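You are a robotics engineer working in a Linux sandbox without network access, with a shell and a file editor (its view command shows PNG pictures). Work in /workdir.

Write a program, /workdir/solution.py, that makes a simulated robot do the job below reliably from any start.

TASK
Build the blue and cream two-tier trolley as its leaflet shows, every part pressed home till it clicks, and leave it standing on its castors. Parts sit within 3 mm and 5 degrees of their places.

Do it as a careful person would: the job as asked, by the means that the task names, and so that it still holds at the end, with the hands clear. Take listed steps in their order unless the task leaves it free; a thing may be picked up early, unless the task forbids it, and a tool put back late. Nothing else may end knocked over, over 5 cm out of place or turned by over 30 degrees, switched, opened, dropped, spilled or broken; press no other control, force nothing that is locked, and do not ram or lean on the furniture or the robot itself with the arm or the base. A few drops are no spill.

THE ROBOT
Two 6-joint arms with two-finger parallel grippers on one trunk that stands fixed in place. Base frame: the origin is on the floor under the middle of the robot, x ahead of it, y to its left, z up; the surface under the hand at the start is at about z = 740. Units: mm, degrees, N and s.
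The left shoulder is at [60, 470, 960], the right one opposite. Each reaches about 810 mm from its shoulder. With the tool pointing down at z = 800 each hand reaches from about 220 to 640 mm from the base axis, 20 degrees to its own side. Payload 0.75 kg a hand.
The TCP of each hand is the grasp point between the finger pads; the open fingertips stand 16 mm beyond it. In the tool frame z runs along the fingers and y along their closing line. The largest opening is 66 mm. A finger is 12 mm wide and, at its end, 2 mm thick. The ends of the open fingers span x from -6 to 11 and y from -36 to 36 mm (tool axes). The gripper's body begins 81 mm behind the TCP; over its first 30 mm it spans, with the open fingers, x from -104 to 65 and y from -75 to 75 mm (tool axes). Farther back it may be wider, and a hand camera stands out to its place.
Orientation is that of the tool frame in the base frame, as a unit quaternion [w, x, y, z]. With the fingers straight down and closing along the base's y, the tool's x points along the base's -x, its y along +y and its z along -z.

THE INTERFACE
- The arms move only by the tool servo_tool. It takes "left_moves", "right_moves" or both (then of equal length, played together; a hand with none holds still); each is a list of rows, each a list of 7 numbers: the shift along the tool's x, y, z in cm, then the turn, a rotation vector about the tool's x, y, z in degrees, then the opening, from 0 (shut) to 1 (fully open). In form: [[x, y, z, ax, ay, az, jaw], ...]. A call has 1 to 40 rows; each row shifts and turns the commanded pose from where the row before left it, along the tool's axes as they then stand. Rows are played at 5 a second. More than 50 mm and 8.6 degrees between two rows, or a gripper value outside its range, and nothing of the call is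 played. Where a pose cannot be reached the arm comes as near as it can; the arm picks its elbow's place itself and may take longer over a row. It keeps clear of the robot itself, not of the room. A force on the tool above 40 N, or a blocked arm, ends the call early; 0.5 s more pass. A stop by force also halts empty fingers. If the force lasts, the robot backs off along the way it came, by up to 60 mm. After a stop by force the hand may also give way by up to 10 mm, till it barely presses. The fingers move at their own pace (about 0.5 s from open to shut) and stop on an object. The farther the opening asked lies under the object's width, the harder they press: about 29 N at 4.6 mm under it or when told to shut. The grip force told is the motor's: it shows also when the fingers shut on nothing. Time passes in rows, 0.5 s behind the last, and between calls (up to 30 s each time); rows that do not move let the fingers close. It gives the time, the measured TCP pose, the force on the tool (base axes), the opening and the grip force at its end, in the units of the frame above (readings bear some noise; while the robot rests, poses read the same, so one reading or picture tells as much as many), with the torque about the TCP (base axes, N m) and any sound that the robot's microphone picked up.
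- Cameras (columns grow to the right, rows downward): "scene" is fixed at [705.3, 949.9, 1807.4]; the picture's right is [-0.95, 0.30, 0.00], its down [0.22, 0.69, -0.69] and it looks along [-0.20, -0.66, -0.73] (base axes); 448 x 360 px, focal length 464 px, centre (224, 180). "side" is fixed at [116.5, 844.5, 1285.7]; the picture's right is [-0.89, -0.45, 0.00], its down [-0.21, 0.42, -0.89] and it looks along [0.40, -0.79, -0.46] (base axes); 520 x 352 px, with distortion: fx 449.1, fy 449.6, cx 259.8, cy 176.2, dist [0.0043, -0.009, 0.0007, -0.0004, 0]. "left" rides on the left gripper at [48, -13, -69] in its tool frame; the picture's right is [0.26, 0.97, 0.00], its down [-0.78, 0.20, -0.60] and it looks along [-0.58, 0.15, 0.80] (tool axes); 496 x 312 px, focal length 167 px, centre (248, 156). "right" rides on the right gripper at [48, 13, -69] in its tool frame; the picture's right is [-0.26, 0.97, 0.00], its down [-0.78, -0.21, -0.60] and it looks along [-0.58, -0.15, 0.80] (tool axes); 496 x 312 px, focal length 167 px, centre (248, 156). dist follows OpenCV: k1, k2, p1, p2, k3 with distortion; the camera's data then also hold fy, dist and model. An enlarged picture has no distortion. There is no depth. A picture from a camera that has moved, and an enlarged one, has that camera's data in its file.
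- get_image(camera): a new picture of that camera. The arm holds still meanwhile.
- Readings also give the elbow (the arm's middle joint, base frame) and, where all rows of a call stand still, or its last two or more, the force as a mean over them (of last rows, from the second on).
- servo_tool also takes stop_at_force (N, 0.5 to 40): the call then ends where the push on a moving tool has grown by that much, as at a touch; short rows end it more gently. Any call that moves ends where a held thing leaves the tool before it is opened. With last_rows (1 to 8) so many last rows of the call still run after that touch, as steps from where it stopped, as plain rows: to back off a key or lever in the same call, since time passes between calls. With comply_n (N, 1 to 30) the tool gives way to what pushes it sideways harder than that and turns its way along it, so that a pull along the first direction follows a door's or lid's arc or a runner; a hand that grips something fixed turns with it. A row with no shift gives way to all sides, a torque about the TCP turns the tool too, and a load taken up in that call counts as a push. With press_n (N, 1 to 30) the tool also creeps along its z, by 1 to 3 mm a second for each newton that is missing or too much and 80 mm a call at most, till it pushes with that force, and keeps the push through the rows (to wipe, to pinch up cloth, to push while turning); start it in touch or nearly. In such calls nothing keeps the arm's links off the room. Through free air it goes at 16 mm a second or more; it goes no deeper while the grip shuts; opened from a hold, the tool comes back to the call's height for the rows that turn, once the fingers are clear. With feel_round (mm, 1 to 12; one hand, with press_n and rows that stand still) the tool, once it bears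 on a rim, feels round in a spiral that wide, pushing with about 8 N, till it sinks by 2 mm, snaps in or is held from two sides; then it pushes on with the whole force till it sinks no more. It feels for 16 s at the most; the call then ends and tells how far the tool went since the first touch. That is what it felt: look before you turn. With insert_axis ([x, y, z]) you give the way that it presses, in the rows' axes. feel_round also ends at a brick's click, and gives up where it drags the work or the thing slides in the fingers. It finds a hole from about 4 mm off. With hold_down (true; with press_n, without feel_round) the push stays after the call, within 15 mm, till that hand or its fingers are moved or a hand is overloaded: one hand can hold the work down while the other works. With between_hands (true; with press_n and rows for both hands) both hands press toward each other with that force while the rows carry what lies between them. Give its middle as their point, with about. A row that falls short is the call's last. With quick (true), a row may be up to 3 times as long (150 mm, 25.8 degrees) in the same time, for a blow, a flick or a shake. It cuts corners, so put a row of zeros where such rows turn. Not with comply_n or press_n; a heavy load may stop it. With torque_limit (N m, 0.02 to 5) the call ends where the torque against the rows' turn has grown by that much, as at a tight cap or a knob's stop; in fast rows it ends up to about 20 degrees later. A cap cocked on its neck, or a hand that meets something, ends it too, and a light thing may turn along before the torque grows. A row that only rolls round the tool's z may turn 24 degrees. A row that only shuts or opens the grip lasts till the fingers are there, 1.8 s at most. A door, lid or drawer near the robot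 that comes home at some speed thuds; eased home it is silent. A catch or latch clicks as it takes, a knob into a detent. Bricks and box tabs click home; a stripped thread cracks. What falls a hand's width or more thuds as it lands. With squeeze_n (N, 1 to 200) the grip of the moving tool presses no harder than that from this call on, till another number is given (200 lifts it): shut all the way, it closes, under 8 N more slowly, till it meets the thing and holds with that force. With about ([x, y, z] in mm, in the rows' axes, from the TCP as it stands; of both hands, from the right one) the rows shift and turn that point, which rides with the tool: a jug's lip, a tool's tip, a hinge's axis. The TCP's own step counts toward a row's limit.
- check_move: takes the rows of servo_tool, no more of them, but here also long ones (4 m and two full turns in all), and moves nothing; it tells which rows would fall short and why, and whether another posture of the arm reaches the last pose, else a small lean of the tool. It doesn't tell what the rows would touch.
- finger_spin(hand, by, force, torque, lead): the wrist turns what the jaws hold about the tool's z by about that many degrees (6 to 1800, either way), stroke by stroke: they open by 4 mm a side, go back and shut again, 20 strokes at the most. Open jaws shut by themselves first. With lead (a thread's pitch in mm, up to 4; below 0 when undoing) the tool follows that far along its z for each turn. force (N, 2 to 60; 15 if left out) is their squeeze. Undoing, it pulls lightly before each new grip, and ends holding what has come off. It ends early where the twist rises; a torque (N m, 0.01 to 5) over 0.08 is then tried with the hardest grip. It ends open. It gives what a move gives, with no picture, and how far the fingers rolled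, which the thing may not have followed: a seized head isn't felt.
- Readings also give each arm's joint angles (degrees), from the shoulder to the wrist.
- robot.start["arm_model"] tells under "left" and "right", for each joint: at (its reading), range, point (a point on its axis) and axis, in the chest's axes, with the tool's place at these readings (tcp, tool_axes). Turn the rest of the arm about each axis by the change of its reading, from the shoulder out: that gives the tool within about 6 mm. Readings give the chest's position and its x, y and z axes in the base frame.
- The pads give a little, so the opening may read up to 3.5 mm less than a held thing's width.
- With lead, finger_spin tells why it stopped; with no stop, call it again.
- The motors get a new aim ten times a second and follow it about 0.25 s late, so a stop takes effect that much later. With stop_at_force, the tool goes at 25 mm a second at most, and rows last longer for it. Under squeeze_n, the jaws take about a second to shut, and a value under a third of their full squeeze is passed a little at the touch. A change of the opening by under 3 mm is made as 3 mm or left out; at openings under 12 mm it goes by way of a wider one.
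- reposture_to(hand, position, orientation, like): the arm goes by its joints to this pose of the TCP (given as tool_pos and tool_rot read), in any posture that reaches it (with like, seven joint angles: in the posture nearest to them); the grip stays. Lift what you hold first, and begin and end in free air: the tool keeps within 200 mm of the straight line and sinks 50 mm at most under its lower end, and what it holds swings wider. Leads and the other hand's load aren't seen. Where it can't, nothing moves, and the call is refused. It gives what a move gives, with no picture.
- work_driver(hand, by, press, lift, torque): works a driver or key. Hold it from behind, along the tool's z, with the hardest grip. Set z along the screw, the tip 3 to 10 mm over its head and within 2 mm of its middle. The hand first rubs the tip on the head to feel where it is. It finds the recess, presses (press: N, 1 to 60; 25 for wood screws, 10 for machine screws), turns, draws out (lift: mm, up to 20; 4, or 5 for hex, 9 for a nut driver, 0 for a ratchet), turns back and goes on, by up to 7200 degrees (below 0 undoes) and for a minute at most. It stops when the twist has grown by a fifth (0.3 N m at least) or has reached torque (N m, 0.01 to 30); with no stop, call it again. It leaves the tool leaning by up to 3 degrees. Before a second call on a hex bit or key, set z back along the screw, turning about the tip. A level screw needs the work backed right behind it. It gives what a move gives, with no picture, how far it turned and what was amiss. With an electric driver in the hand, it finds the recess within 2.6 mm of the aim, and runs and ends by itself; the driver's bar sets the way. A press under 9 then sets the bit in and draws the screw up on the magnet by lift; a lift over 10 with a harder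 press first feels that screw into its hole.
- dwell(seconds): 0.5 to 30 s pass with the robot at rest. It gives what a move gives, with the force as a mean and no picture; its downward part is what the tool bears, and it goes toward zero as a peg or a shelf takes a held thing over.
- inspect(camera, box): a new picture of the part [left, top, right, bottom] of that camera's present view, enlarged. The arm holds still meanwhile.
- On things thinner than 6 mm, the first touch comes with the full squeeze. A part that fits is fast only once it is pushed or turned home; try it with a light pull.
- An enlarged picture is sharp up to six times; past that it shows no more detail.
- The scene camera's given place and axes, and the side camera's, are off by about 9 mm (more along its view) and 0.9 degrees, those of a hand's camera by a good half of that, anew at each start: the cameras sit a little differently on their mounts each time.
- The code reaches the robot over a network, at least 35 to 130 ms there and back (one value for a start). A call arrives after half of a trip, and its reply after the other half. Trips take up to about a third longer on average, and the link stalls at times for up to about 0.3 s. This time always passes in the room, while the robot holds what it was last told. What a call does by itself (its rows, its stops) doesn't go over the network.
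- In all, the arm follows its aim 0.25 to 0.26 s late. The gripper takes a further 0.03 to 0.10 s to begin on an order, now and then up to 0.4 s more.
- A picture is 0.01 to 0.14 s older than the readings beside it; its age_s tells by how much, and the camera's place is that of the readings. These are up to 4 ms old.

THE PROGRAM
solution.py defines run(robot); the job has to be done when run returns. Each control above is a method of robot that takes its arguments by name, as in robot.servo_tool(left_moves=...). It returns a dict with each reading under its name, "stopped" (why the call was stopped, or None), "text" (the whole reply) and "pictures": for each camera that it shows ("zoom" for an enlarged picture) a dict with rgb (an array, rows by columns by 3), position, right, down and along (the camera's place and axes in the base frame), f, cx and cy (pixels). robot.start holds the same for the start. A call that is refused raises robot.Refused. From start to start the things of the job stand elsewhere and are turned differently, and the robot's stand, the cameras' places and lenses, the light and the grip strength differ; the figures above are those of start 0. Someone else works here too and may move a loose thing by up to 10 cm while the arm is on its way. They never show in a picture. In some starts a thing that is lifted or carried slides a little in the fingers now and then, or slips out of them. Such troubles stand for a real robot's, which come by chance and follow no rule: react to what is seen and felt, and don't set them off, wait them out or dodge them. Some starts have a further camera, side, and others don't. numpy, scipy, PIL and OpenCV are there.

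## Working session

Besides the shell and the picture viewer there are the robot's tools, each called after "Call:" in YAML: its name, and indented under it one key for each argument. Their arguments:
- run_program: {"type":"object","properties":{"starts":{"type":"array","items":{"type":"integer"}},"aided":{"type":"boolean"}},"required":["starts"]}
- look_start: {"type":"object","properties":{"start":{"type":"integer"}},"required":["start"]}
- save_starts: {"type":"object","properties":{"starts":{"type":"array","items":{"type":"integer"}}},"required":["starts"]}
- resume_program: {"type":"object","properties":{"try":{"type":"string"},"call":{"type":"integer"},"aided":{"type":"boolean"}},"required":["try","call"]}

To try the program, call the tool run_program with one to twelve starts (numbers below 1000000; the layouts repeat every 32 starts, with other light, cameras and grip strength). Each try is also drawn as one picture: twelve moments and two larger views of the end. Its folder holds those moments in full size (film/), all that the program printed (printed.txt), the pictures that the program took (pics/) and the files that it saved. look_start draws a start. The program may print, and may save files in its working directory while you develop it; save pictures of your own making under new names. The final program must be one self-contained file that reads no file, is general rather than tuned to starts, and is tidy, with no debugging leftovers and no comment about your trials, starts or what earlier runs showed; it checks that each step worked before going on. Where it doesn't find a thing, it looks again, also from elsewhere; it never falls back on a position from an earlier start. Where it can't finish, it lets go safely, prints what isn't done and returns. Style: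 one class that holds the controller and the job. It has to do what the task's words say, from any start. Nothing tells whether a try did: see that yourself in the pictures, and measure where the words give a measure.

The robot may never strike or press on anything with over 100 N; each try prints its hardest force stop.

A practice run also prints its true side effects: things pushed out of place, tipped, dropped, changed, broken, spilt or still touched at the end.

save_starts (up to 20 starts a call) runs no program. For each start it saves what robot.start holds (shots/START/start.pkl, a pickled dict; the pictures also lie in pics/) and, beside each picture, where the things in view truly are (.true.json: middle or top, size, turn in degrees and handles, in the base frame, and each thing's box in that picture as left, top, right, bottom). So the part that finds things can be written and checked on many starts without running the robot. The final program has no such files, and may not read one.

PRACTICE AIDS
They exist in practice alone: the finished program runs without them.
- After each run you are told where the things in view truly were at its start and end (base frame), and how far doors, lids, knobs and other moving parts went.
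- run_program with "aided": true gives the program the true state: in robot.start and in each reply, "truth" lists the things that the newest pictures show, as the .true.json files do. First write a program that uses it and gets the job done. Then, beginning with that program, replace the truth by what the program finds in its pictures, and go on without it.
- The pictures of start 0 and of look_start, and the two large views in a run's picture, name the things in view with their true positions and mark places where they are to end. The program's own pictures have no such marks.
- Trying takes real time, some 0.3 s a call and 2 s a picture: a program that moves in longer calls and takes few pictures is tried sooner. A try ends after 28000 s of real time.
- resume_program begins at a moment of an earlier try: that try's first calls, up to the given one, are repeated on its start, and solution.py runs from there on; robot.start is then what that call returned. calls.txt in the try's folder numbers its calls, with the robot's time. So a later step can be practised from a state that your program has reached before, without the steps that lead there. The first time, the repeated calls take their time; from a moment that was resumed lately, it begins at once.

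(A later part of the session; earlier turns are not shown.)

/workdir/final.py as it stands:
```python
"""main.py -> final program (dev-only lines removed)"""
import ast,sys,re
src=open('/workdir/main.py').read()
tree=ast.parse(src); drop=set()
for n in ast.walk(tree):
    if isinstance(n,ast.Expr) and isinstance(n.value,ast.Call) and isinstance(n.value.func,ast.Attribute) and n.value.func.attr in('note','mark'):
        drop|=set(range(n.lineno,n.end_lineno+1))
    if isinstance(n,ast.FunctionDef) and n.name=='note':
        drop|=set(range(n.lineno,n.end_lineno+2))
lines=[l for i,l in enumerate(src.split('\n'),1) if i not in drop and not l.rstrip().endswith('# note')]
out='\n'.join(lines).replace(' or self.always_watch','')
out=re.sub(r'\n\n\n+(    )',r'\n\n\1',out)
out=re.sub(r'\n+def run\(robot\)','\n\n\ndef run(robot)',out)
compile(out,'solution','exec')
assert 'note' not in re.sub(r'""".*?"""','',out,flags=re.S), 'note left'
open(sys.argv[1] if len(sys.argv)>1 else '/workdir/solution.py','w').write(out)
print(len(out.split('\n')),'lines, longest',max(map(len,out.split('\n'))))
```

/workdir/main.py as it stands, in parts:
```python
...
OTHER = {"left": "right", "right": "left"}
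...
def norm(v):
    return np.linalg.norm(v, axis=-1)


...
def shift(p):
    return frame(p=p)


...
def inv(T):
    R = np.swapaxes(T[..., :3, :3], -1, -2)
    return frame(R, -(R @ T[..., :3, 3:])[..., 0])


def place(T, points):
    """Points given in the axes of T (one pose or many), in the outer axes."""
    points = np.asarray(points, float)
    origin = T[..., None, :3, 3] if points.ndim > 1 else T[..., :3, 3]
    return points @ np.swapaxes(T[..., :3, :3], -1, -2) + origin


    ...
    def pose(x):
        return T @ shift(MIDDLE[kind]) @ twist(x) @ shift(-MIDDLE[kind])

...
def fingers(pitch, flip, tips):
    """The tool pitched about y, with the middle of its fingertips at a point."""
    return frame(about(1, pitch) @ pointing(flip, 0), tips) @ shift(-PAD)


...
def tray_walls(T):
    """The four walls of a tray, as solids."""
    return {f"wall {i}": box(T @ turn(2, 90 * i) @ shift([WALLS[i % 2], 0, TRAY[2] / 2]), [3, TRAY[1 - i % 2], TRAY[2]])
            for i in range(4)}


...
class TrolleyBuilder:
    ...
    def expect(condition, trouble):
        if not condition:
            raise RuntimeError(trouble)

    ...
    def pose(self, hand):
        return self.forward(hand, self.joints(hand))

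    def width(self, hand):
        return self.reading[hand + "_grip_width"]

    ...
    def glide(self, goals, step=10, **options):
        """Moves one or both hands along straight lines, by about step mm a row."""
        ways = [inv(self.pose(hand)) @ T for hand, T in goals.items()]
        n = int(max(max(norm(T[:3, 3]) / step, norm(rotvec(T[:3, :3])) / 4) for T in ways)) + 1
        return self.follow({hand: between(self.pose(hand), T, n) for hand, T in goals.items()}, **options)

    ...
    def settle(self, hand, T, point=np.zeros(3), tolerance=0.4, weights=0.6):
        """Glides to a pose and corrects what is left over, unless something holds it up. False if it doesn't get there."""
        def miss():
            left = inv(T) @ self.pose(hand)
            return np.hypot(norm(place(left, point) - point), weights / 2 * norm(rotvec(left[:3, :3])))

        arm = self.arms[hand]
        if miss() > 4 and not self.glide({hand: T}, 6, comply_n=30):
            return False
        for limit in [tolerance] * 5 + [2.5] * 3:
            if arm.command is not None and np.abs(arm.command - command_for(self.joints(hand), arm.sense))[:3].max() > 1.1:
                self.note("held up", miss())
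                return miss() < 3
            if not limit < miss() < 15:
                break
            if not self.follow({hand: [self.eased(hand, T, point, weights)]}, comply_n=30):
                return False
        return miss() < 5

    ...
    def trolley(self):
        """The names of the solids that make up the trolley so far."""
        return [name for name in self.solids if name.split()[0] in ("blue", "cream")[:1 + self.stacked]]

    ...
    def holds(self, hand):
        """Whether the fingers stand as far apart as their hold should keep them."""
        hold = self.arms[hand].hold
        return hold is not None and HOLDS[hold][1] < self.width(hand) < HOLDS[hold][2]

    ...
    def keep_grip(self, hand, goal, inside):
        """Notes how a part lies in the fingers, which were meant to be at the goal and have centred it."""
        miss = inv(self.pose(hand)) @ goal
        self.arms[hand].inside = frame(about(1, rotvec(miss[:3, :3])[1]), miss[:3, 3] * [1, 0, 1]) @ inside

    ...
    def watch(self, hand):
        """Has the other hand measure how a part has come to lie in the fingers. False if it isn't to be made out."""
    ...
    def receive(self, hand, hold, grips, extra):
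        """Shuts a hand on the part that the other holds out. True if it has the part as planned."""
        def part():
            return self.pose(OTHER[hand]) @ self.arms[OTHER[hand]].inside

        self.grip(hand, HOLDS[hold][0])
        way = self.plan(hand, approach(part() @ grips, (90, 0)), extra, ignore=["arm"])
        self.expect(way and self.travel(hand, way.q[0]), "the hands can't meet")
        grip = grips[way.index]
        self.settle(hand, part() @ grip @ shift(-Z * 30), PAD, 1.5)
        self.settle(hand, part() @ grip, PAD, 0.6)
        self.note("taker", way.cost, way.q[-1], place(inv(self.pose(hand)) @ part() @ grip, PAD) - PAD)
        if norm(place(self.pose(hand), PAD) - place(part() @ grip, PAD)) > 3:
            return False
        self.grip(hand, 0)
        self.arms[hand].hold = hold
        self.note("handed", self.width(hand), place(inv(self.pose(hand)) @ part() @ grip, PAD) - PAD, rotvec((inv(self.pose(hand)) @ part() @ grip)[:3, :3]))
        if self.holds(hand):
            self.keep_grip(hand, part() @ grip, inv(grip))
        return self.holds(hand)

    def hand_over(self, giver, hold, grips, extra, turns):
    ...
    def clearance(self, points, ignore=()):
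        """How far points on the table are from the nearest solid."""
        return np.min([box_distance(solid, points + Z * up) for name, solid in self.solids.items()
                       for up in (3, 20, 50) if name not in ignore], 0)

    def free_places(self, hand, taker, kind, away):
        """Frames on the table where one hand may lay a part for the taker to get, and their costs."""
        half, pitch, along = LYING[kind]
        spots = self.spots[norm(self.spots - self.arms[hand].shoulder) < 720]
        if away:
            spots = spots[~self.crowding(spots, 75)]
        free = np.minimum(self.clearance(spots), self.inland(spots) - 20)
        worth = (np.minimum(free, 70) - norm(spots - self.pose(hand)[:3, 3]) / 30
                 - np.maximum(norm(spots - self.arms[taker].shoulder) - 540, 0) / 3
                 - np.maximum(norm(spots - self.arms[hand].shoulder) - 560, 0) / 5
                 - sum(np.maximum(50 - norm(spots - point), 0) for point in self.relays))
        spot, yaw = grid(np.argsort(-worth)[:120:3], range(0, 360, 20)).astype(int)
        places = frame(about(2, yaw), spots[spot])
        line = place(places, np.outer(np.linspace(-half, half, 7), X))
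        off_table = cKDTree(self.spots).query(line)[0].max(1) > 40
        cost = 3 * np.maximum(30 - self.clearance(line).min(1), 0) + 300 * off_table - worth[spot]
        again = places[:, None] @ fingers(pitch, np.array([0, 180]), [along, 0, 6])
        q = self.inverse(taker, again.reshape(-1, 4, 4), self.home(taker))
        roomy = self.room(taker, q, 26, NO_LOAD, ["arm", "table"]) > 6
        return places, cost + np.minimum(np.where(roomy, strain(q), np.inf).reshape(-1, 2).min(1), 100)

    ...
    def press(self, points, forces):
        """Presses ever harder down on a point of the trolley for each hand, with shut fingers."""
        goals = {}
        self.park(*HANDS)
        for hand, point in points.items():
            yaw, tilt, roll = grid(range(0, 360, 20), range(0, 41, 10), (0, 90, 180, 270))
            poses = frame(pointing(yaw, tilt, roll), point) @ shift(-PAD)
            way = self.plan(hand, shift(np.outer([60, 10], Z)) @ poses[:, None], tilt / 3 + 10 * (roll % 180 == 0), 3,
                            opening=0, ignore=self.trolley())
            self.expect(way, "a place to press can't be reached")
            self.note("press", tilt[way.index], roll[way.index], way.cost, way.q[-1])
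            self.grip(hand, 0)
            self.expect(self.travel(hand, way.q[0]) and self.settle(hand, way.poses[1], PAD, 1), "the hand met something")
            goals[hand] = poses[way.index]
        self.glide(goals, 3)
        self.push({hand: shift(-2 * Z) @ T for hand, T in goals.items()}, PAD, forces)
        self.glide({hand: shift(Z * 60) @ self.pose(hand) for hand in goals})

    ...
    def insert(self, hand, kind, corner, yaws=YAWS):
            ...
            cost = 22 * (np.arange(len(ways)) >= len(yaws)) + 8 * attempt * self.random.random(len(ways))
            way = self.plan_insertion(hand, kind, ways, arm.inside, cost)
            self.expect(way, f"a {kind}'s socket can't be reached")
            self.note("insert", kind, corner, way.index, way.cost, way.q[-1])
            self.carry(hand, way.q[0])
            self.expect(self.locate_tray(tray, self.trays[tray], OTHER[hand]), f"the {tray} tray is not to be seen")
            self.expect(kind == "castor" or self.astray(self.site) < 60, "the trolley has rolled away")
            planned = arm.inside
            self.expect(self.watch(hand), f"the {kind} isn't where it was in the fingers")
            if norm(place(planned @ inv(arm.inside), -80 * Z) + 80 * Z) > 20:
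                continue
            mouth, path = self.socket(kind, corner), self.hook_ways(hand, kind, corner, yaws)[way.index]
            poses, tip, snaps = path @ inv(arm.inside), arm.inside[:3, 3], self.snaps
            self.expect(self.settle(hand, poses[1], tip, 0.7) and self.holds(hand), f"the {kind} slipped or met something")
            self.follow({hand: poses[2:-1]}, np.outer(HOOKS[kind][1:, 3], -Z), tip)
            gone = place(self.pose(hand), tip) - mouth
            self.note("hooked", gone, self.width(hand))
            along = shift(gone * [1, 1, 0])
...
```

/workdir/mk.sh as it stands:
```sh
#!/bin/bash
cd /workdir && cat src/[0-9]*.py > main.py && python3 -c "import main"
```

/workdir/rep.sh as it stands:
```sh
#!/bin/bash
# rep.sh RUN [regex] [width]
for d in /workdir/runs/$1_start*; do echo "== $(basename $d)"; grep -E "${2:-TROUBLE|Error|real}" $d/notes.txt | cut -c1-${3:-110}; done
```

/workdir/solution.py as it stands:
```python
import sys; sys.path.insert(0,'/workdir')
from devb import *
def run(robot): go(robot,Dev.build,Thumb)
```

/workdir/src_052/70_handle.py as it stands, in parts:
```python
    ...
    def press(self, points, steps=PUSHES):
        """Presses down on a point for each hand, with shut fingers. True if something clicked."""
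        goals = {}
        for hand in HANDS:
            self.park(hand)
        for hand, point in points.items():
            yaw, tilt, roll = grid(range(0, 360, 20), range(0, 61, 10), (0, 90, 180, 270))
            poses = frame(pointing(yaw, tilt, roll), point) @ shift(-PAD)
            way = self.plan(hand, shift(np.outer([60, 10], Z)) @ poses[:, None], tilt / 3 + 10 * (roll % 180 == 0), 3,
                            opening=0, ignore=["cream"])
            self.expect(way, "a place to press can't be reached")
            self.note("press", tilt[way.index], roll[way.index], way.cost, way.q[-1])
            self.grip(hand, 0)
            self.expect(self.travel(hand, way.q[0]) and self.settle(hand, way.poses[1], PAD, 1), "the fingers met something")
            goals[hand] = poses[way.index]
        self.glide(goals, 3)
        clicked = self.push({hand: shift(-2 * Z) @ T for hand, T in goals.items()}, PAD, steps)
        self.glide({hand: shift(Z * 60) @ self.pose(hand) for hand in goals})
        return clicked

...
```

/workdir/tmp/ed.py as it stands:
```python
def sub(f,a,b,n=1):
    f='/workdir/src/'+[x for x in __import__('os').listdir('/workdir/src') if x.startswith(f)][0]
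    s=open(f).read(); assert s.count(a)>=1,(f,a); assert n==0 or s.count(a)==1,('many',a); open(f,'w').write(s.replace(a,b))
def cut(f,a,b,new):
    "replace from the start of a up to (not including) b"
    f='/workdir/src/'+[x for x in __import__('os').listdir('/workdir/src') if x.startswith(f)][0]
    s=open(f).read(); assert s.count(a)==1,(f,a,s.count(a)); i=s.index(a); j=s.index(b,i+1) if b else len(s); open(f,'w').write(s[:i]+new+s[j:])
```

```bash
cd /workdir && cp -r src src_074 && ./py - <<'E'
from ed import *
sub('70','''        """Presses ever harder down on a point of the trolley for each hand, with shut fingers."""''','''        """Presses ever harder down on a point of the top tray for each hand, with shut fingers."""''')
sub('70','range(0, 41, 10), (0, 90, 180, 270))','range(0, 61, 10), (0, 90, 180, 270))')
sub('70','''                            opening=0, ignore=self.trolley())
            self.expect(way, "a place to press''','''                            opening=0, ignore=self.trolley(), more=tray_walls(self.trays["cream"]))
            self.expect(way, "a place to press''')
sub('70','''        if self.holds(hand):
            self.keep_grip(hand, part() @ grip, inv(grip))
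        return self.holds(hand)
''','''        if not self.holds(hand) or self.width(hand) < self.width(OTHER[hand]) - 1:  # it has caught only a tube's flank
            return False
        self.keep_grip(hand, part() @ grip, inv(grip))
        return True
''')
sub('70','''        cost = 3 * np.maximum(30 - self.clearance(line).min(1), 0) + 300 * off_table - worth[spot]''','''        cost = np.interp(self.clearance(line).min(1), [0, 12, 30], [400, 54, 0]) + 300 * off_table - worth[spot]''')
sub('70','''            self.expect(self.watch(hand), f"the {kind} isn't where it was in the fingers")
            if norm(place(planned''','''            if not self.watch(hand):
                self.glide({hand: shift(Z * 30) @ self.pose(hand)})
                self.expect(self.watch(hand), f"the {kind} isn't where it was in the fingers")
            if norm(place(planned''')
sub('50','if not limit < miss() < 15:','if not limit < miss() < 25:')
E
./mk.sh; grep -h "handed" -B1 runs/07[024]_start*/notes.txt runs/06[6-9]_start*/notes.txt | grep handed | awk '{print $5}' | sort -n | uniq -c | head -30; grep -h "took tube" runs/07[024]_start*/notes.txt runs/06[6-9]_start*/notes.txt | awk '{print $6}' | sort | uniq -c
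```

```text
      1 5.6
      1 6.4
      1 6.8
      1 7.7
      1 8.8
      1 10.3
     22 10.4
     22 10.5
     23 10.6
      2 10.7
     13 10.8
      6 10.9
      1 27.5
      1 28.1
      1 28.8
      1 29.0
      2 29.1
      3 29.2
      1 29.3
      2 29.4
      5 29.5
     11 29.6
     14 29.7
     21 29.8
      6 29.9
     25 30.0
     15 30.1
     10 30.2
     12 30.3
     22 30.4
      1 [10.3]
      7 [10.4]
     11 [10.5]
     20 [10.6]
      5 [10.7]
    104 [10.8]
     48 [10.9]
```

```bash
cd /workdir && cp tmp/wrapper.py solution.py && cat solution.py
```

```text
import sys; sys.path.insert(0,'/workdir')
from devb import *
def run(robot): go(robot,Dev.build,Dev)
```

Call:
run_program:
  starts: [190,191,192,193,194,195,196,197]

```text
start 190: the program ran to its end; ended at 1732 s after 1233 calls; force stops 0; side effects: none; picture: runs/075_start190/film.png
truly, at the start (base frame, mm): blue trolley tray middle [550.0, 10.0, 757.0], turned -90.0 degrees; blue castor middle [616.0, 219.0, 749.0], turned -146.0 degrees; blue castor middle [494.0, 341.0, 749.0], turned -16.0 degrees; blue castor middle [328.0, 333.0, 749.0], turned -83.0 degrees; blue castor middle [416.0, 159.0, 749.0], turned 69.0 degrees; cream tube middle [616.0, 423.0, 762.0], turned -86.0 degrees; cream tube middle [619.0, 378.0, 762.0], turned -86.0 degrees; cream tube middle [622.0, 334.0, 762.0], turned -86.0 degrees; cream tube middle [625.0, 289.0, 762.0], turned -86.0 degrees; cream trolley tray middle [672.0, -378.0, 757.0], turned 27.0 degrees; blue end cap middle [422.0, 9.0, 749.0], turned 60.0 degrees; blue end cap middle [429.0, -72.0, 749.0], turned -126.0 degrees; blue end cap middle [591.0, -191.0, 749.0], turned -153.0 degrees; blue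 end cap middle [359.0, 109.0, 749.0], turned 15.0 degrees; fourth blue castor wheel middle [406.0, 132.0, 756.0], turned to -2.8 degrees (shut 0.0, open 360.0); fourth blue castor swivel middle [408.0, 138.0, 755.0], turned to 0.3 degrees (shut 0.0, open 360.0)
truly, at the end (base frame, mm): blue trolley tray middle [500.0, 5.0, 792.0], turned -95.0 degrees; blue castor middle [434.0, 152.0, 781.0], turned -103.0 degrees; blue castor middle [408.0, -127.0, 781.0], turned 30.0 degrees; blue castor middle [592.0, 137.0, 781.0], turned 174.0 degrees; cream tube middle [434.0, 151.0, 883.0], turned -23.0 degrees; cream tube middle [592.0, 137.0, 883.0], turned 20.0 degrees; cream tube middle [408.0, -127.0, 883.0], turned 116.0 degrees; cream tube middle [566.0, -142.0, 883.0], turned 176.0 degrees; cream trolley tray middle [500.0, 5.0, 974.0], turned 85.0 degrees; blue end cap middle [434.0, 151.0, 993.0], turned 70.0 degrees; blue end cap middle [408.0, -127.0, 993.0], turned 137.0 degrees; blue end cap middle [566.0, -142.0, 993.0], turned -120.0 degrees; blue end cap middle [592.0, 137.0, 993.0], turned 104.0 degrees; castor block middle [395.0, 320.0, 751.0], turned -90.0 degrees; first blue castor swivel middle [439.0, 148.0, 760.0], turned to 112.7 degrees (shut 0.0, open 360.0)
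truly, parts that move: fourth blue castor wheel turns from 0 (shut) to 360 (open) degrees: -2.8 at the start, -82.7 to 35.8 on the way, -47.7 at the end; fourth blue castor swivel turns from 0 (shut) to 360 (open) degrees: 0.3 at the start, -9.7 to 11 on the way, 6.3 at the end; third blue castor wheel turns from 0 (shut) to 360 (open) degrees: -1.9 at the start, -98.7 to -1.3 on the way, -98.7 at the end; third blue castor swivel turns from 0 (shut) to 360 (open) degrees: 0.3 at the start, -22.7 to 0.3 on the way, -15.6 at the end; first blue castor swivel turns from 0 (shut) to 360 (open) degrees: 0 at the start, -0.3 to 112.7 on the way, 112.7 at the end; first blue castor wheel turns from 0 (shut) to 360 (open) degrees: -3.5 at the start, -233.3 to -3.5 on the way, -232.5 at the end; second blue castor wheel turns from 0 (shut) to 360 (open) degrees: -1.9 at the start, -218.5 to -1.9 on the way, -216.7 at the end; second blue castor swivel turns from 0 (shut) to 360 (open) degrees: 0.3 at the start, -156.8 to 2.2 on the way, -132.9 at the end
The trolley is built.

start 191: the program ran to its end; ended at 1820 s after 1331 calls; force stops 0; side effects: none; picture: runs/075_start191/film.png
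truly, at the start (base frame, mm): blue trolley tray middle [500.0, 10.0, 757.0], turned -90.0 degrees; blue castor middle [283.0, 474.0, 749.0], turned 13.0 degrees; blue castor middle [398.0, 331.0, 752.0], turned -14.0 degrees; blue castor middle [309.0, 130.0, 752.0], turned 135.0 degrees; blue castor middle [441.0, 376.0, 752.0], turned 161.0 degrees; cream tube middle [566.0, 425.0, 762.0], turned -109.0 degrees; cream tube middle [551.0, 383.0, 762.0], turned -109.0 degrees; cream tube middle [539.0, 338.0, 762.0], turned -110.0 degrees; cream tube middle [522.0, 298.0, 762.0], turned -109.0 degrees; cream trolley tray middle [468.0, -408.0, 757.0], turned 30.0 degrees; blue end cap middle [429.0, -221.0, 749.0], turned -148.0 degrees; blue end cap middle [385.0, 0.0, 749.0], turned 78.0 degrees; blue end cap middle [287.0, 197.0, 749.0], turned -47.0 degrees; blue end cap middle [369.0, 177.0, 749.0], turned -61.0 degrees; cap strip middle [320.0, -30.0, 747.0], turned -90.0 degrees; third blue castor wheel middle [295.0, 105.0, 752.0], turned to 3.5 degrees (shut 0.0, open 360.0)
truly, at the end (base frame, mm): blue trolley tray middle [433.0, 8.0, 792.0], turned -87.0 degrees; blue castor middle [519.0, -128.0, 781.0], turned 174.0 degrees; blue castor middle [346.0, 144.0, 781.0], turned 107.0 degrees; cream tube middle [346.0, 144.0, 883.0], turned -29.0 degrees; cream tube middle [505.0, 152.0, 883.0], turned 15.0 degrees; cream tube middle [360.0, -136.0, 883.0], turned 177.0 degrees; cream tube middle [519.0, -128.0, 883.0], turned -121.0 degrees; cream trolley tray middle [433.0, 8.0, 974.0], turned -87.0 degrees; blue end cap middle [360.0, -136.0, 993.0], turned -62.0 degrees; blue end cap middle [519.0, -128.0, 993.0], turned -29.0 degrees; blue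 end cap middle [505.0, 152.0, 993.0], turned 74.0 degrees; blue end cap middle [346.0, 143.0, 993.0], turned 36.0 degrees; castor block middle [345.0, 320.0, 751.0], turned -90.0 degrees; tube rest middle [544.0, 362.0, 751.0], turned -109.0 degrees; second blue castor swivel middle [352.0, 142.0, 760.0], turned to -54.4 degrees (shut 0.0, open 360.0); fourth blue castor swivel middle [367.0, -135.0, 760.0], turned to -238.9 degrees (shut 0.0, open 360.0)
truly, parts that move: third blue castor wheel turns from 0 (shut) to 360 (open) degrees: 3.5 at the start, -129.4 to 21.2 on the way, -129.4 at the end; third blue castor swivel turns from 0 (shut) to 360 (open) degrees: 0.4 at the start, -76.8 to 0.4 on the way, -33.6 at the end; fourth blue castor wheel turns from 0 (shut) to 360 (open) degrees: -17 at the start, -222.5 to -8.8 on the way, -208.4 at the end; fourth blue castor swivel turns from 0 (shut) to 360 (open) degrees: 1.2 at the start, -255 to 2.8 on the way, -238.9 at the end; second blue castor wheel turns from 0 (shut) to 360 (open) degrees: -3.7 at the start, -291.9 to 3.4 on the way, -283.6 at the end; first blue castor wheel turns from 0 (shut) to 360 (open) degrees: -3.5 at the start, -92.2 to -3.2 on the way, -92.2 at the end; second blue castor swivel turns from 0 (shut) to 360 (open) degrees: 0.3 at the start, -84 to 0.4 on the way, -54.4 at the end; first blue castor swivel turns from 0 (shut) to 360 (open) degrees: 0 at the start, -33.3 to 4.6 on the way, 4.6 at the end
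Trouble: the fingers missed the lump.
The trolley is built.

start 192: the program ran to its end; ended at 1761 s after 1255 calls; force stops 0; side effects: none; picture: runs/075_start192/film.png
truly, at the start (base frame, mm): blue trolley tray middle [500.0, 10.0, 757.0], turned -90.0 degrees; blue castor middle [557.0, 454.0, 749.0], turned -161.0 degrees; blue castor middle [470.0, 187.0, 749.0], turned -168.0 degrees; blue castor middle [366.0, 138.0, 749.0], turned -135.0 degrees; cream tube middle [520.0, 388.0, 762.0], turned -90.0 degrees; cream tube middle [520.0, 343.0, 762.0], turned -90.0 degrees; cream tube middle [520.0, 298.0, 762.0], turned -90.0 degrees; cream tube middle [520.0, 253.0, 762.0], turned -90.0 degrees; cream trolley tray middle [480.0, -361.0, 757.0], turned -6.0 degrees; blue end cap middle [575.0, 190.0, 749.0], turned 80.0 degrees; blue end cap middle [374.0, 17.0, 749.0], turned -43.0 degrees; blue end cap middle [395.0, -175.0, 749.0], turned 48.0 degrees; blue end cap middle [269.0, -2.0, 749.0], turned 119.0 degrees; fourth blue castor wheel middle [386.0, 158.0, 756.0], turned to -2.8 degrees (shut 0.0, open 360.0); fourth blue castor swivel middle [382.0, 154.0, 755.0], turned to 0.3 degrees (shut 0.0, open 360.0); castor block middle [345.0, 320.0, 751.0], turned -90.0 degrees
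truly, at the end (base frame, mm): blue trolley tray middle [438.0, -5.0, 792.0], turned -93.0 degrees; blue castor middle [351.0, -141.0, 781.0], turned 40.0 degrees; blue castor middle [510.0, -148.0, 781.0], turned 175.0 degrees; cream tube middle [365.0, 139.0, 883.0], turned 173.0 degrees; cream tube middle [524.0, 131.0, 883.0], turned -154.0 degrees; cream tube middle [351.0, -141.0, 883.0], turned 81.0 degrees; cream tube middle [510.0, -148.0, 883.0], turned -135.0 degrees; cream trolley tray middle [438.0, -5.0, 974.0], turned -93.0 degrees; blue end cap middle [365.0, 139.0, 993.0], turned 12.0 degrees; blue end cap middle [524.0, 131.0, 993.0], turned 99.0 degrees; blue end cap middle [510.0, -148.0, 993.0], turned -120.0 degrees; blue end cap middle [351.0, -141.0, 993.0], turned 128.0 degrees; castor block middle [345.0, 320.0, 751.0], turned -90.0 degrees; tube rest middle [520.0, 320.0, 751.0], turned -90.0 degrees; second blue castor swivel middle [358.0, -141.0, 760.0], turned to -137.5 degrees (shut 0.0, open 360.0); second blue castor wheel middle [360.0, -141.0, 753.0], turned to -278.5 degrees (shut 0.0, open 360.0)
truly, parts that move: fourth blue castor wheel turns from 0 (shut) to 360 (open) degrees: -2.8 at the start, -120 to -2.3 on the way, -119.8 at the end; fourth blue castor swivel turns from 0 (shut) to 360 (open) degrees: 0.3 at the start, -14 to 3 on the way, 1.8 at the end; third blue castor swivel turns from 0 (shut) to 360 (open) degrees: 0.3 at the start, -21.5 to 10.8 on the way, -17.3 at the end; third blue castor wheel turns from 0 (shut) to 360 (open) degrees: -1.9 at the start, -140.7 to -1.9 on the way, -140.7 at the end; second blue castor swivel turns from 0 (shut) to 360 (open) degrees: 0.3 at the start, -151.5 to 1.2 on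 the way, -137.5 at the end; second blue castor wheel turns from 0 (shut) to 360 (open) degrees: -1.9 at the start, -278.5 to -1.9 on the way, -278.5 at the end; first blue castor wheel turns from 0 (shut) to 360 (open) degrees: -3.5 at the start, -224.6 to -1.7 on the way, -224.4 at the end; first blue castor swivel turns from 0 (shut) to 360 (open) degrees: 0 at the start, -104 to 65.9 on the way, 65.7 at the end
The trolley is built.

start 193: the program ran to its end; ended at 1951 s after 1347 calls; force stops 0; side effects: none; picture: runs/075_start193/film.png
truly, at the start (base frame, mm): blue trolley tray middle [500.0, 60.0, 757.0], turned -90.0 degrees; blue castor middle [392.0, 41.0, 748.0], turned 101.0 degrees; blue castor middle [374.0, 124.0, 749.0], turned 84.0 degrees; blue castor middle [413.0, 280.0, 749.0], turned -38.0 degrees; blue castor middle [420.0, 445.0, 749.0], turned 81.0 degrees; cream tube middle [612.0, 453.0, 762.0], turned -92.0 degrees; cream tube middle [610.0, 408.0, 762.0], turned -92.0 degrees; cream tube middle [608.0, 363.0, 762.0], turned -92.0 degrees; cream tube middle [606.0, 318.0, 762.0], turned -92.0 degrees; cream trolley tray middle [454.0, -360.0, 757.0], turned -89.0 degrees; blue end cap middle [286.0, 284.0, 749.0], turned -118.0 degrees; blue end cap middle [383.0, 221.0, 749.0], turned 78.0 degrees; blue end cap middle [374.0, -39.0, 749.0], turned -48.0 degrees; blue end cap middle [591.0, 247.0, 749.0], turned 62.0 degrees; third blue castor wheel middle [391.0, 297.0, 756.0], turned to -1.4 degrees (shut 0.0, open 360.0); third blue castor swivel middle [396.0, 294.0, 755.0], turned to 0.0 degrees (shut 0.0, open 360.0)
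truly, at the end (base frame, mm): blue trolley tray middle [453.0, 8.0, 792.0], turned -90.0 degrees; blue castor middle [531.0, 148.0, 781.0], turned -178.0 degrees; blue castor middle [375.0, -133.0, 781.0], turned 44.0 degrees; blue castor middle [372.0, 147.0, 781.0], turned 3.0 degrees; blue castor middle [534.0, -132.0, 781.0], turned -150.0 degrees; cream tube middle [531.0, 148.0, 883.0], turned 24.0 degrees; cream tube middle [372.0, 147.0, 883.0], turned -34.0 degrees; cream tube middle [375.0, -133.0, 883.0], turned -175.0 degrees; cream tube middle [534.0, -132.0, 883.0], turned 143.0 degrees; cream trolley tray middle [453.0, 8.0, 974.0], turned 90.0 degrees; blue end cap middle [372.0, 147.0, 993.0], turned 14.0 degrees; blue end cap middle [533.0, -132.0, 993.0], turned -83.0 degrees; blue end cap middle [374.0, -133.0, 993.0], turned -98.0 degrees; blue end cap middle [531.0, 148.0, 993.0], turned 123.0 degrees; castor block middle [344.0, 370.0, 751.0], turned -90.0 degrees; third blue castor swivel middle [372.0, 154.0, 760.0], turned to 88.3 degrees (shut 0.0, open 360.0)
truly, parts that move: third blue castor wheel turns from 0 (shut) to 360 (open) degrees: -1.4 at the start, -83.8 to 524 on the way, 519.4 at the end; third blue castor swivel turns from 0 (shut) to 360 (open) degrees: 0 at the start, -0.1 to 88.3 on the way, 88.3 at the end; second blue castor wheel turns from 0 (shut) to 360 (open) degrees: 1.1 at the start, -78.8 to 526.7 on the way, 512.6 at the end; second blue castor swivel turns from 0 (shut) to 360 (open) degrees: 1.4 at the start, 1.4 to 135.9 on the way, 135.9 at the end; first blue castor wheel turns from 0 (shut) to 360 (open) degrees: 2.9 at the start, 2.9 to 133.8 on the way, 39.2 at the end; first blue castor swivel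 turns from 0 (shut) to 360 (open) degrees: 1.4 at the start, -6.7 to 19.9 on the way, 17.7 at the end; fourth blue castor wheel turns from 0 (shut) to 360 (open) degrees: -2.8 at the start, -71.7 to -2.5 on the way, -64 at the end; fourth blue castor swivel turns from 0 (shut) to 360 (open) degrees: 0.3 at the start, 0.3 to 30.6 on the way, 5 at the end
The trolley is built.

start 194: the program ran to its end; ended at 1743 s after 1246 calls; force stops 0; side effects: none; picture: runs/075_start194/film.png
truly, at the start (base frame, mm): blue trolley tray middle [500.0, 10.0, 757.0], turned -90.0 degrees; blue castor middle [659.0, 472.0, 749.0], turned 128.0 degrees; blue castor middle [419.0, 214.0, 749.0], turned 41.0 degrees; blue castor middle [318.0, 160.0, 749.0], turned 44.0 degrees; blue castor middle [392.0, 473.0, 749.0], turned 176.0 degrees; cream tube middle [564.0, 411.0, 762.0], turned -95.0 degrees; cream tube middle [561.0, 366.0, 762.0], turned -95.0 degrees; cream tube middle [557.0, 321.0, 762.0], turned -95.0 degrees; cream tube middle [554.0, 276.0, 762.0], turned -95.0 degrees; cream trolley tray middle [564.0, -389.0, 757.0], turned 14.0 degrees; blue end cap middle [375.0, 56.0, 749.0], turned -160.0 degrees; blue end cap middle [378.0, 169.0, 749.0], turned 113.0 degrees; blue end cap middle [364.0, 107.0, 749.0], turned -67.0 degrees; blue end cap middle [333.0, -199.0, 749.0], turned 106.0 degrees; cap strip middle [320.0, -30.0, 747.0], turned -90.0 degrees; second blue castor wheel middle [398.0, 195.0, 756.0], turned to -1.9 degrees (shut 0.0, open 360.0)
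truly, at the end (base frame, mm): blue trolley tray middle [447.0, -4.0, 792.0], turned -94.0 degrees; blue castor middle [358.0, -138.0, 781.0], turned -164.0 degrees; blue castor middle [378.0, 141.0, 781.0], turned -110.0 degrees; blue castor middle [537.0, 130.0, 781.0], turned 175.0 degrees; blue castor middle [516.0, -150.0, 781.0], turned 172.0 degrees; cream tube middle [378.0, 141.0, 883.0], turned -33.0 degrees; cream tube middle [537.0, 130.0, 883.0], turned 8.0 degrees; cream tube middle [358.0, -138.0, 883.0], turned 96.0 degrees; cream tube middle [516.0, -150.0, 883.0], turned -113.0 degrees; cream trolley tray middle [447.0, -4.0, 974.0], turned 86.0 degrees; blue end cap middle [358.0, -138.0, 993.0], turned -63.0 degrees; blue end cap middle [537.0, 130.0, 993.0], turned 78.0 degrees; blue end cap middle [378.0, 141.0, 993.0], turned 32.0 degrees; blue end cap middle [516.0, -150.0, 993.0], turned -100.0 degrees; castor block middle [345.0, 320.0, 751.0], turned -90.0 degrees; tube rest middle [559.0, 345.0, 751.0], turned -95.0 degrees
truly, parts that move: second blue castor wheel turns from 0 (shut) to 360 (open) degrees: -1.9 at the start, -275.5 to -1.9 on the way, -275.1 at the end; third blue castor wheel turns from 0 (shut) to 360 (open) degrees: -1.9 at the start, -81 to 8.6 on the way, -32.7 at the end; second blue castor swivel turns from 0 (shut) to 360 (open) degrees: 0.3 at the start, -7.4 to 92.1 on the way, 92 at the end; third blue castor swivel turns from 0 (shut) to 360 (open) degrees: 0.3 at the start, -34.4 to 3.8 on the way, -23 at the end; fourth blue castor wheel turns from 0 (shut) to 360 (open) degrees: -2.8 at the start, -113 to -2 on the way, -95.5 at the end; fourth blue castor swivel turns from 0 (shut) to 360 (open) degrees: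 0.3 at the start, -30.7 to 5.3 on the way, -22.4 at the end; first blue castor swivel turns from 0 (shut) to 360 (open) degrees: 0 at the start, -12.3 to 22.8 on the way, 1.4 at the end; first blue castor wheel turns from 0 (shut) to 360 (open) degrees: -3.5 at the start, -298.9 to -3 on the way, -298.2 at the end
The trolley is built.

start 195: the program ran to its end; ended at 2378 s after 1698 calls; force stops 0; side effects: none; picture: runs/075_start195/film.png
truly, at the start (base frame, mm): blue trolley tray middle [500.0, 60.0, 757.0], turned -90.0 degrees; blue castor middle [330.0, 157.0, 749.0], turned 35.0 degrees; blue castor middle [295.0, 193.0, 752.0], turned -2.0 degrees; blue castor middle [287.0, 371.0, 749.0], turned 89.0 degrees; blue castor middle [415.0, 481.0, 749.0], turned 25.0 degrees; cream tube middle [600.0, 474.0, 762.0], turned -101.0 degrees; cream tube middle [591.0, 430.0, 762.0], turned -101.0 degrees; cream tube middle [582.0, 385.0, 762.0], turned -101.0 degrees; cream tube middle [573.0, 341.0, 762.0], turned -101.0 degrees; cream trolley tray middle [516.0, -364.0, 757.0], turned 76.0 degrees; blue end cap middle [383.0, 127.0, 749.0], turned -136.0 degrees; blue end cap middle [275.0, -146.0, 749.0], turned -50.0 degrees; blue end cap middle [528.0, -169.0, 749.0], turned 97.0 degrees; blue end cap middle [377.0, -55.0, 749.0], turned -151.0 degrees; first blue castor swivel middle [312.0, 145.0, 755.0], turned to -0.1 degrees (shut 0.0, open 360.0); first blue castor wheel middle [307.0, 141.0, 756.0], turned to -8.0 degrees (shut 0.0, open 360.0)
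truly, at the end (base frame, mm): blue trolley tray middle [459.0, 15.0, 792.0], turned -89.0 degrees; blue castor middle [383.0, -126.0, 781.0], turned 18.0 degrees; blue castor middle [535.0, 157.0, 781.0], turned -100.0 degrees; blue castor middle [542.0, -123.0, 781.0], turned -180.0 degrees; blue castor middle [376.0, 154.0, 781.0], turned -108.0 degrees; cream tube middle [376.0, 154.0, 883.0], turned -32.0 degrees; cream tube middle [535.0, 157.0, 883.0], turned 11.0 degrees; cream tube middle [383.0, -126.0, 883.0], turned 167.0 degrees; cream tube middle [542.0, -123.0, 883.0], turned 144.0 degrees; cream trolley tray middle [459.0, 15.0, 974.0], turned 91.0 degrees; blue end cap middle [535.0, 157.0, 993.0], turned -72.0 degrees; blue end cap middle [542.0, -123.0, 993.0], turned -120.0 degrees; blue end cap middle [383.0, -126.0, 993.0], turned -72.0 degrees; blue end cap middle [376.0, 154.0, 993.0], turned 15.0 degrees; castor block middle [344.0, 370.0, 751.0], turned -90.0 degrees; fourth blue castor swivel middle [380.0, 148.0, 759.0], turned to -229.3 degrees (shut 0.0, open 360.0)
truly, parts that move: first blue castor swivel turns from 0 (shut) to 360 (open) degrees: -0.1 at the start, -79.5 to 96.1 on the way, -79.5 at the end; first blue castor wheel turns from 0 (shut) to 360 (open) degrees: -8 at the start, -312.3 to 528.8 on the way, -310.9 at the end; third blue castor wheel turns from 0 (shut) to 360 (open) degrees: -1.9 at the start, -1279.3 to -1.9 on the way, -1279.3 at the end; third blue castor swivel turns from 0 (shut) to 360 (open) degrees: 0.3 at the start, -102.4 to 2.6 on the way, -102.4 at the end; fourth blue castor wheel turns from 0 (shut) to 360 (open) degrees: -3.7 at the start, -1636.6 to 2.2 on the way, -1636.6 at the end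; fourth blue castor swivel turns from 0 (shut) to 360 (open) degrees: 0.4 at the start, -229.3 to 88.1 on the way, -229.3 at the end; second blue castor swivel turns from 0 (shut) to 360 (open) degrees: 5 at the start, -201.3 to 82.9 on the way, -201.3 at the end; second blue castor wheel turns from 0 (shut) to 360 (open) degrees: 10.8 at the start, -2296.5 to 10.8 on the way, -2296.5 at the end
Trouble: the right hand lost its load or met something.
Trouble: no further cap is to be found.
The trolley is built.

start 196: the program ran to its end; ended at 1798 s after 1318 calls; force stops 0; side effects: none; picture: runs/075_start196/film.png
truly, at the start (base frame, mm): blue trolley tray middle [550.0, 60.0, 757.0], turned -90.0 degrees; blue castor middle [390.0, 528.0, 749.0], turned 162.0 degrees; blue castor middle [522.0, 520.0, 749.0], turned -163.0 degrees; blue castor middle [374.0, 175.0, 749.0], turned -168.0 degrees; cream tube middle [565.0, 437.0, 762.0], turned -82.0 degrees; cream tube middle [571.0, 393.0, 762.0], turned -82.0 degrees; cream tube middle [577.0, 348.0, 762.0], turned -82.0 degrees; cream tube middle [583.0, 303.0, 762.0], turned -82.0 degrees; cream trolley tray middle [503.0, -370.0, 757.0], turned -112.0 degrees; blue end cap middle [656.0, 239.0, 749.0], turned -97.0 degrees; blue end cap middle [469.0, -156.0, 749.0], turned -70.0 degrees; blue end cap middle [390.0, -142.0, 749.0], turned -101.0 degrees; blue end cap middle [422.0, 7.0, 749.0], turned -105.0 degrees; third blue castor swivel middle [395.0, 180.0, 755.0], turned to 0.3 degrees (shut 0.0, open 360.0); third blue castor wheel middle [401.0, 181.0, 756.0], turned to -1.9 degrees (shut 0.0, open 360.0); cap strip middle [370.0, 20.0, 747.0], turned -90.0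 degrees
truly, at the end (base frame, mm): blue trolley tray middle [494.0, -2.0, 792.0], turned -92.0 degrees; blue castor middle [410.0, -139.0, 781.0], turned 29.0 degrees; blue castor middle [577.0, 136.0, 781.0], turned 178.0 degrees; cream tube middle [418.0, 140.0, 883.0], turned -179.0 degrees; cream tube middle [577.0, 136.0, 883.0], turned 37.0 degrees; cream tube middle [410.0, -139.0, 883.0], turned 120.0 degrees; cream tube middle [569.0, -144.0, 883.0], turned -126.0 degrees; cream trolley tray middle [494.0, -2.0, 974.0], turned -92.0 degrees; blue end cap middle [577.0, 136.0, 993.0], turned 110.0 degrees; blue end cap middle [410.0, -139.0, 993.0], turned -74.0 degrees; blue end cap middle [569.0, -144.0, 993.0], turned -56.0 degrees; blue end cap middle [418.0, 141.0, 993.0], turned 62.0 degrees; castor block middle [395.0, 370.0, 751.0], turned -90.0 degrees; tube rest middle [574.0, 372.0, 751.0], turned -82.0 degrees
truly, parts that move: third blue castor swivel turns from 0 (shut) to 360 (open) degrees: 0.3 at the start, -16.2 to 3.6 on the way, -2 at the end; third blue castor wheel turns from 0 (shut) to 360 (open) degrees: -1.9 at the start, -97.1 to 21.5 on the way, -97.1 at the end; fourth blue castor swivel turns from 0 (shut) to 360 (open) degrees: -0 at the start, -18.3 to 147.8 on the way, 147.8 at the end; first blue castor wheel turns from 0 (shut) to 360 (open) degrees: -3.5 at the start, -97.6 to -3.1 on the way, -96 at the end; first blue castor swivel turns from 0 (shut) to 360 (open) degrees: 0 at the start, -20.1 to 3.4 on the way, -14.4 at the end; second blue castor wheel turns from 0 (shut) to 360 (open) degrees: -1.9 at the start, -233.1 to -1.8 on the way, -233.1 at the end; second blue castor swivel turns from 0 (shut) to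 360 (open) degrees: 0.3 at the start, -171.3 to 3.3 on the way, -171.3 at the end; fourth blue castor wheel turns from 0 (shut) to 360 (open) degrees: -6.5 at the start, -267.6 to -6.5 on the way, -266.3 at the end
The trolley is built.

start 197: the program ran to its end; ended at 1741 s after 1255 calls; force stops 0; side effects: none; picture: runs/075_start197/film.png
truly, at the start (base frame, mm): blue trolley tray middle [500.0, -40.0, 757.0], turned -90.0 degrees; blue castor middle [468.0, 376.0, 749.0], turned 6.0 degrees; blue castor middle [619.0, 106.0, 750.0], turned 3.0 degrees; blue castor middle [535.0, 433.0, 749.0], turned -127.0 degrees; blue castor middle [386.0, 61.0, 749.0], turned -163.0 degrees; cream tube middle [512.0, 322.0, 762.0], turned -87.0 degrees; cream tube middle [515.0, 277.0, 762.0], turned -87.0 degrees; cream tube middle [517.0, 232.0, 762.0], turned -87.0 degrees; cream tube middle [520.0, 187.0, 762.0], turned -87.0 degrees; cream trolley tray middle [403.0, -370.0, 757.0], turned -92.0 degrees; blue end cap middle [278.0, -295.0, 749.0], turned -137.0 degrees; blue end cap middle [300.0, 60.0, 749.0], turned -95.0 degrees; blue end cap middle [595.0, -219.0, 749.0], turned -17.0 degrees; blue end cap middle [360.0, 108.0, 749.0], turned 81.0 degrees; cap strip middle [320.0, -80.0, 747.0], turned -90.0 degrees; fourth blue castor wheel middle [393.0, 64.0, 777.0], turned to 0.7 degrees (shut 0.0, open 360.0)
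truly, at the end (base frame, mm): blue trolley tray middle [449.0, -32.0, 792.0], turned -85.0 degrees; blue castor middle [541.0, -164.0, 781.0], turned -175.0 degrees; blue castor middle [357.0, 101.0, 781.0], turned -24.0 degrees; blue castor middle [382.0, -178.0, 781.0], turned 120.0 degrees; blue castor middle [516.0, 115.0, 781.0], turned -175.0 degrees; cream tube middle [357.0, 101.0, 883.0], turned 173.0 degrees; cream tube middle [516.0, 115.0, 883.0], turned -142.0 degrees; cream tube middle [383.0, -178.0, 883.0], turned -24.0 degrees; cream tube middle [541.0, -164.0, 883.0], turned 96.0 degrees; cream trolley tray middle [449.0, -32.0, 974.0], turned 95.0 degrees; blue end cap middle [541.0, -164.0, 993.0], turned -95.0 degrees; blue end cap middle [358.0, 101.0, 993.0], turned -124.0 degrees; blue end cap middle [382.0, -178.0, 993.0], turned -14.0 degrees; blue end cap middle [516.0, 115.0, 993.0], turned 66.0 degrees; castor block middle [345.0, 270.0, 751.0], turned -90.0 degrees; third blue castor swivel middle [388.0, -175.0, 760.0], turned to -93.4 degrees (shut 0.0, open 360.0)
truly, parts that move: fourth blue castor wheel turns from 0 (shut) to 360 (open) degrees: 0.7 at the start, -116.1 to 33.5 on the way, -49 at the end; fourth blue castor swivel turns from 0 (shut) to 360 (open) degrees: 1.1 at the start, -7.1 to 30.8 on the way, 30.8 at the end; first blue castor wheel turns from 0 (shut) to 360 (open) degrees: -3.5 at the start, -95.6 to -3 on the way, -54.6 at the end; first blue castor swivel turns from 0 (shut) to 360 (open) degrees: 0 at the start, -15.9 to 2.6 on the way, 0.2 at the end; third blue castor swivel turns from 0 (shut) to 360 (open) degrees: 0 at the start, -93.4 to 9.1 on the way, -93.4 at the end; third blue castor wheel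 turns from 0 (shut) to 360 (open) degrees: -2.3 at the start, -155.2 to -1.6 on the way, -130.1 at the end; second blue castor wheel turns from 0 (shut) to 360 (open) degrees: -0.1 at the start, -84.6 to 627.1 on the way, 627.1 at the end; second blue castor swivel turns from 0 (shut) to 360 (open) degrees: 0.9 at the start, -45.2 to 1.1 on the way, -42.1 at the end
The trolley is built.
```

```bash
cd /workdir && cp -r src src_075 && ./mk.sh && python3 final.py && python3 tmp/lint.py solution.py; wc solution.py; cp solution.py tmp/solution_076.py; grep -n "note\|mark(\|pickle\|open(" solution.py | head; ./rep.sh 075 "TROUBLE|STOPPED|thud|pop|stands in|unjam" 170
```

```text
2568 lines, longest 130
classes ['TrolleyBuilder']
['from itertools import product', 'from types import SimpleNamespace as Record', 'import cv2', 'import numpy as np', 'from scipy.spatial import cKDTree', 'from scipy.spatial.transform import Rotation', 'print(f"Trouble: {trouble}.")', 'print(f"Not done: {\', \'.join(step[0] for step in steps)}." if steps else "The trolley is built.")']
  2567  17269 138290 solution.py
== 075_start190
== 075_start191
[316 t428 v67] TROUBLE the fingers missed the lump
== 075_start192
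== 075_start193
== 075_start194
== 075_start195
[1008 t1441 v172] STOPPED reposture_to stopped (right hand): the held thing left the tool; the commanded pose is now the measured one
[1008 t1442 v172] TROUBLE the right hand lost its load or met something
[1461 t2043 v266] TROUBLE no further cap is to be found Traceback (most recent call last):
== 075_start196
== 075_start197
[1217 t1707 v211] stands in [-1.03  1.41 -4.99]
```

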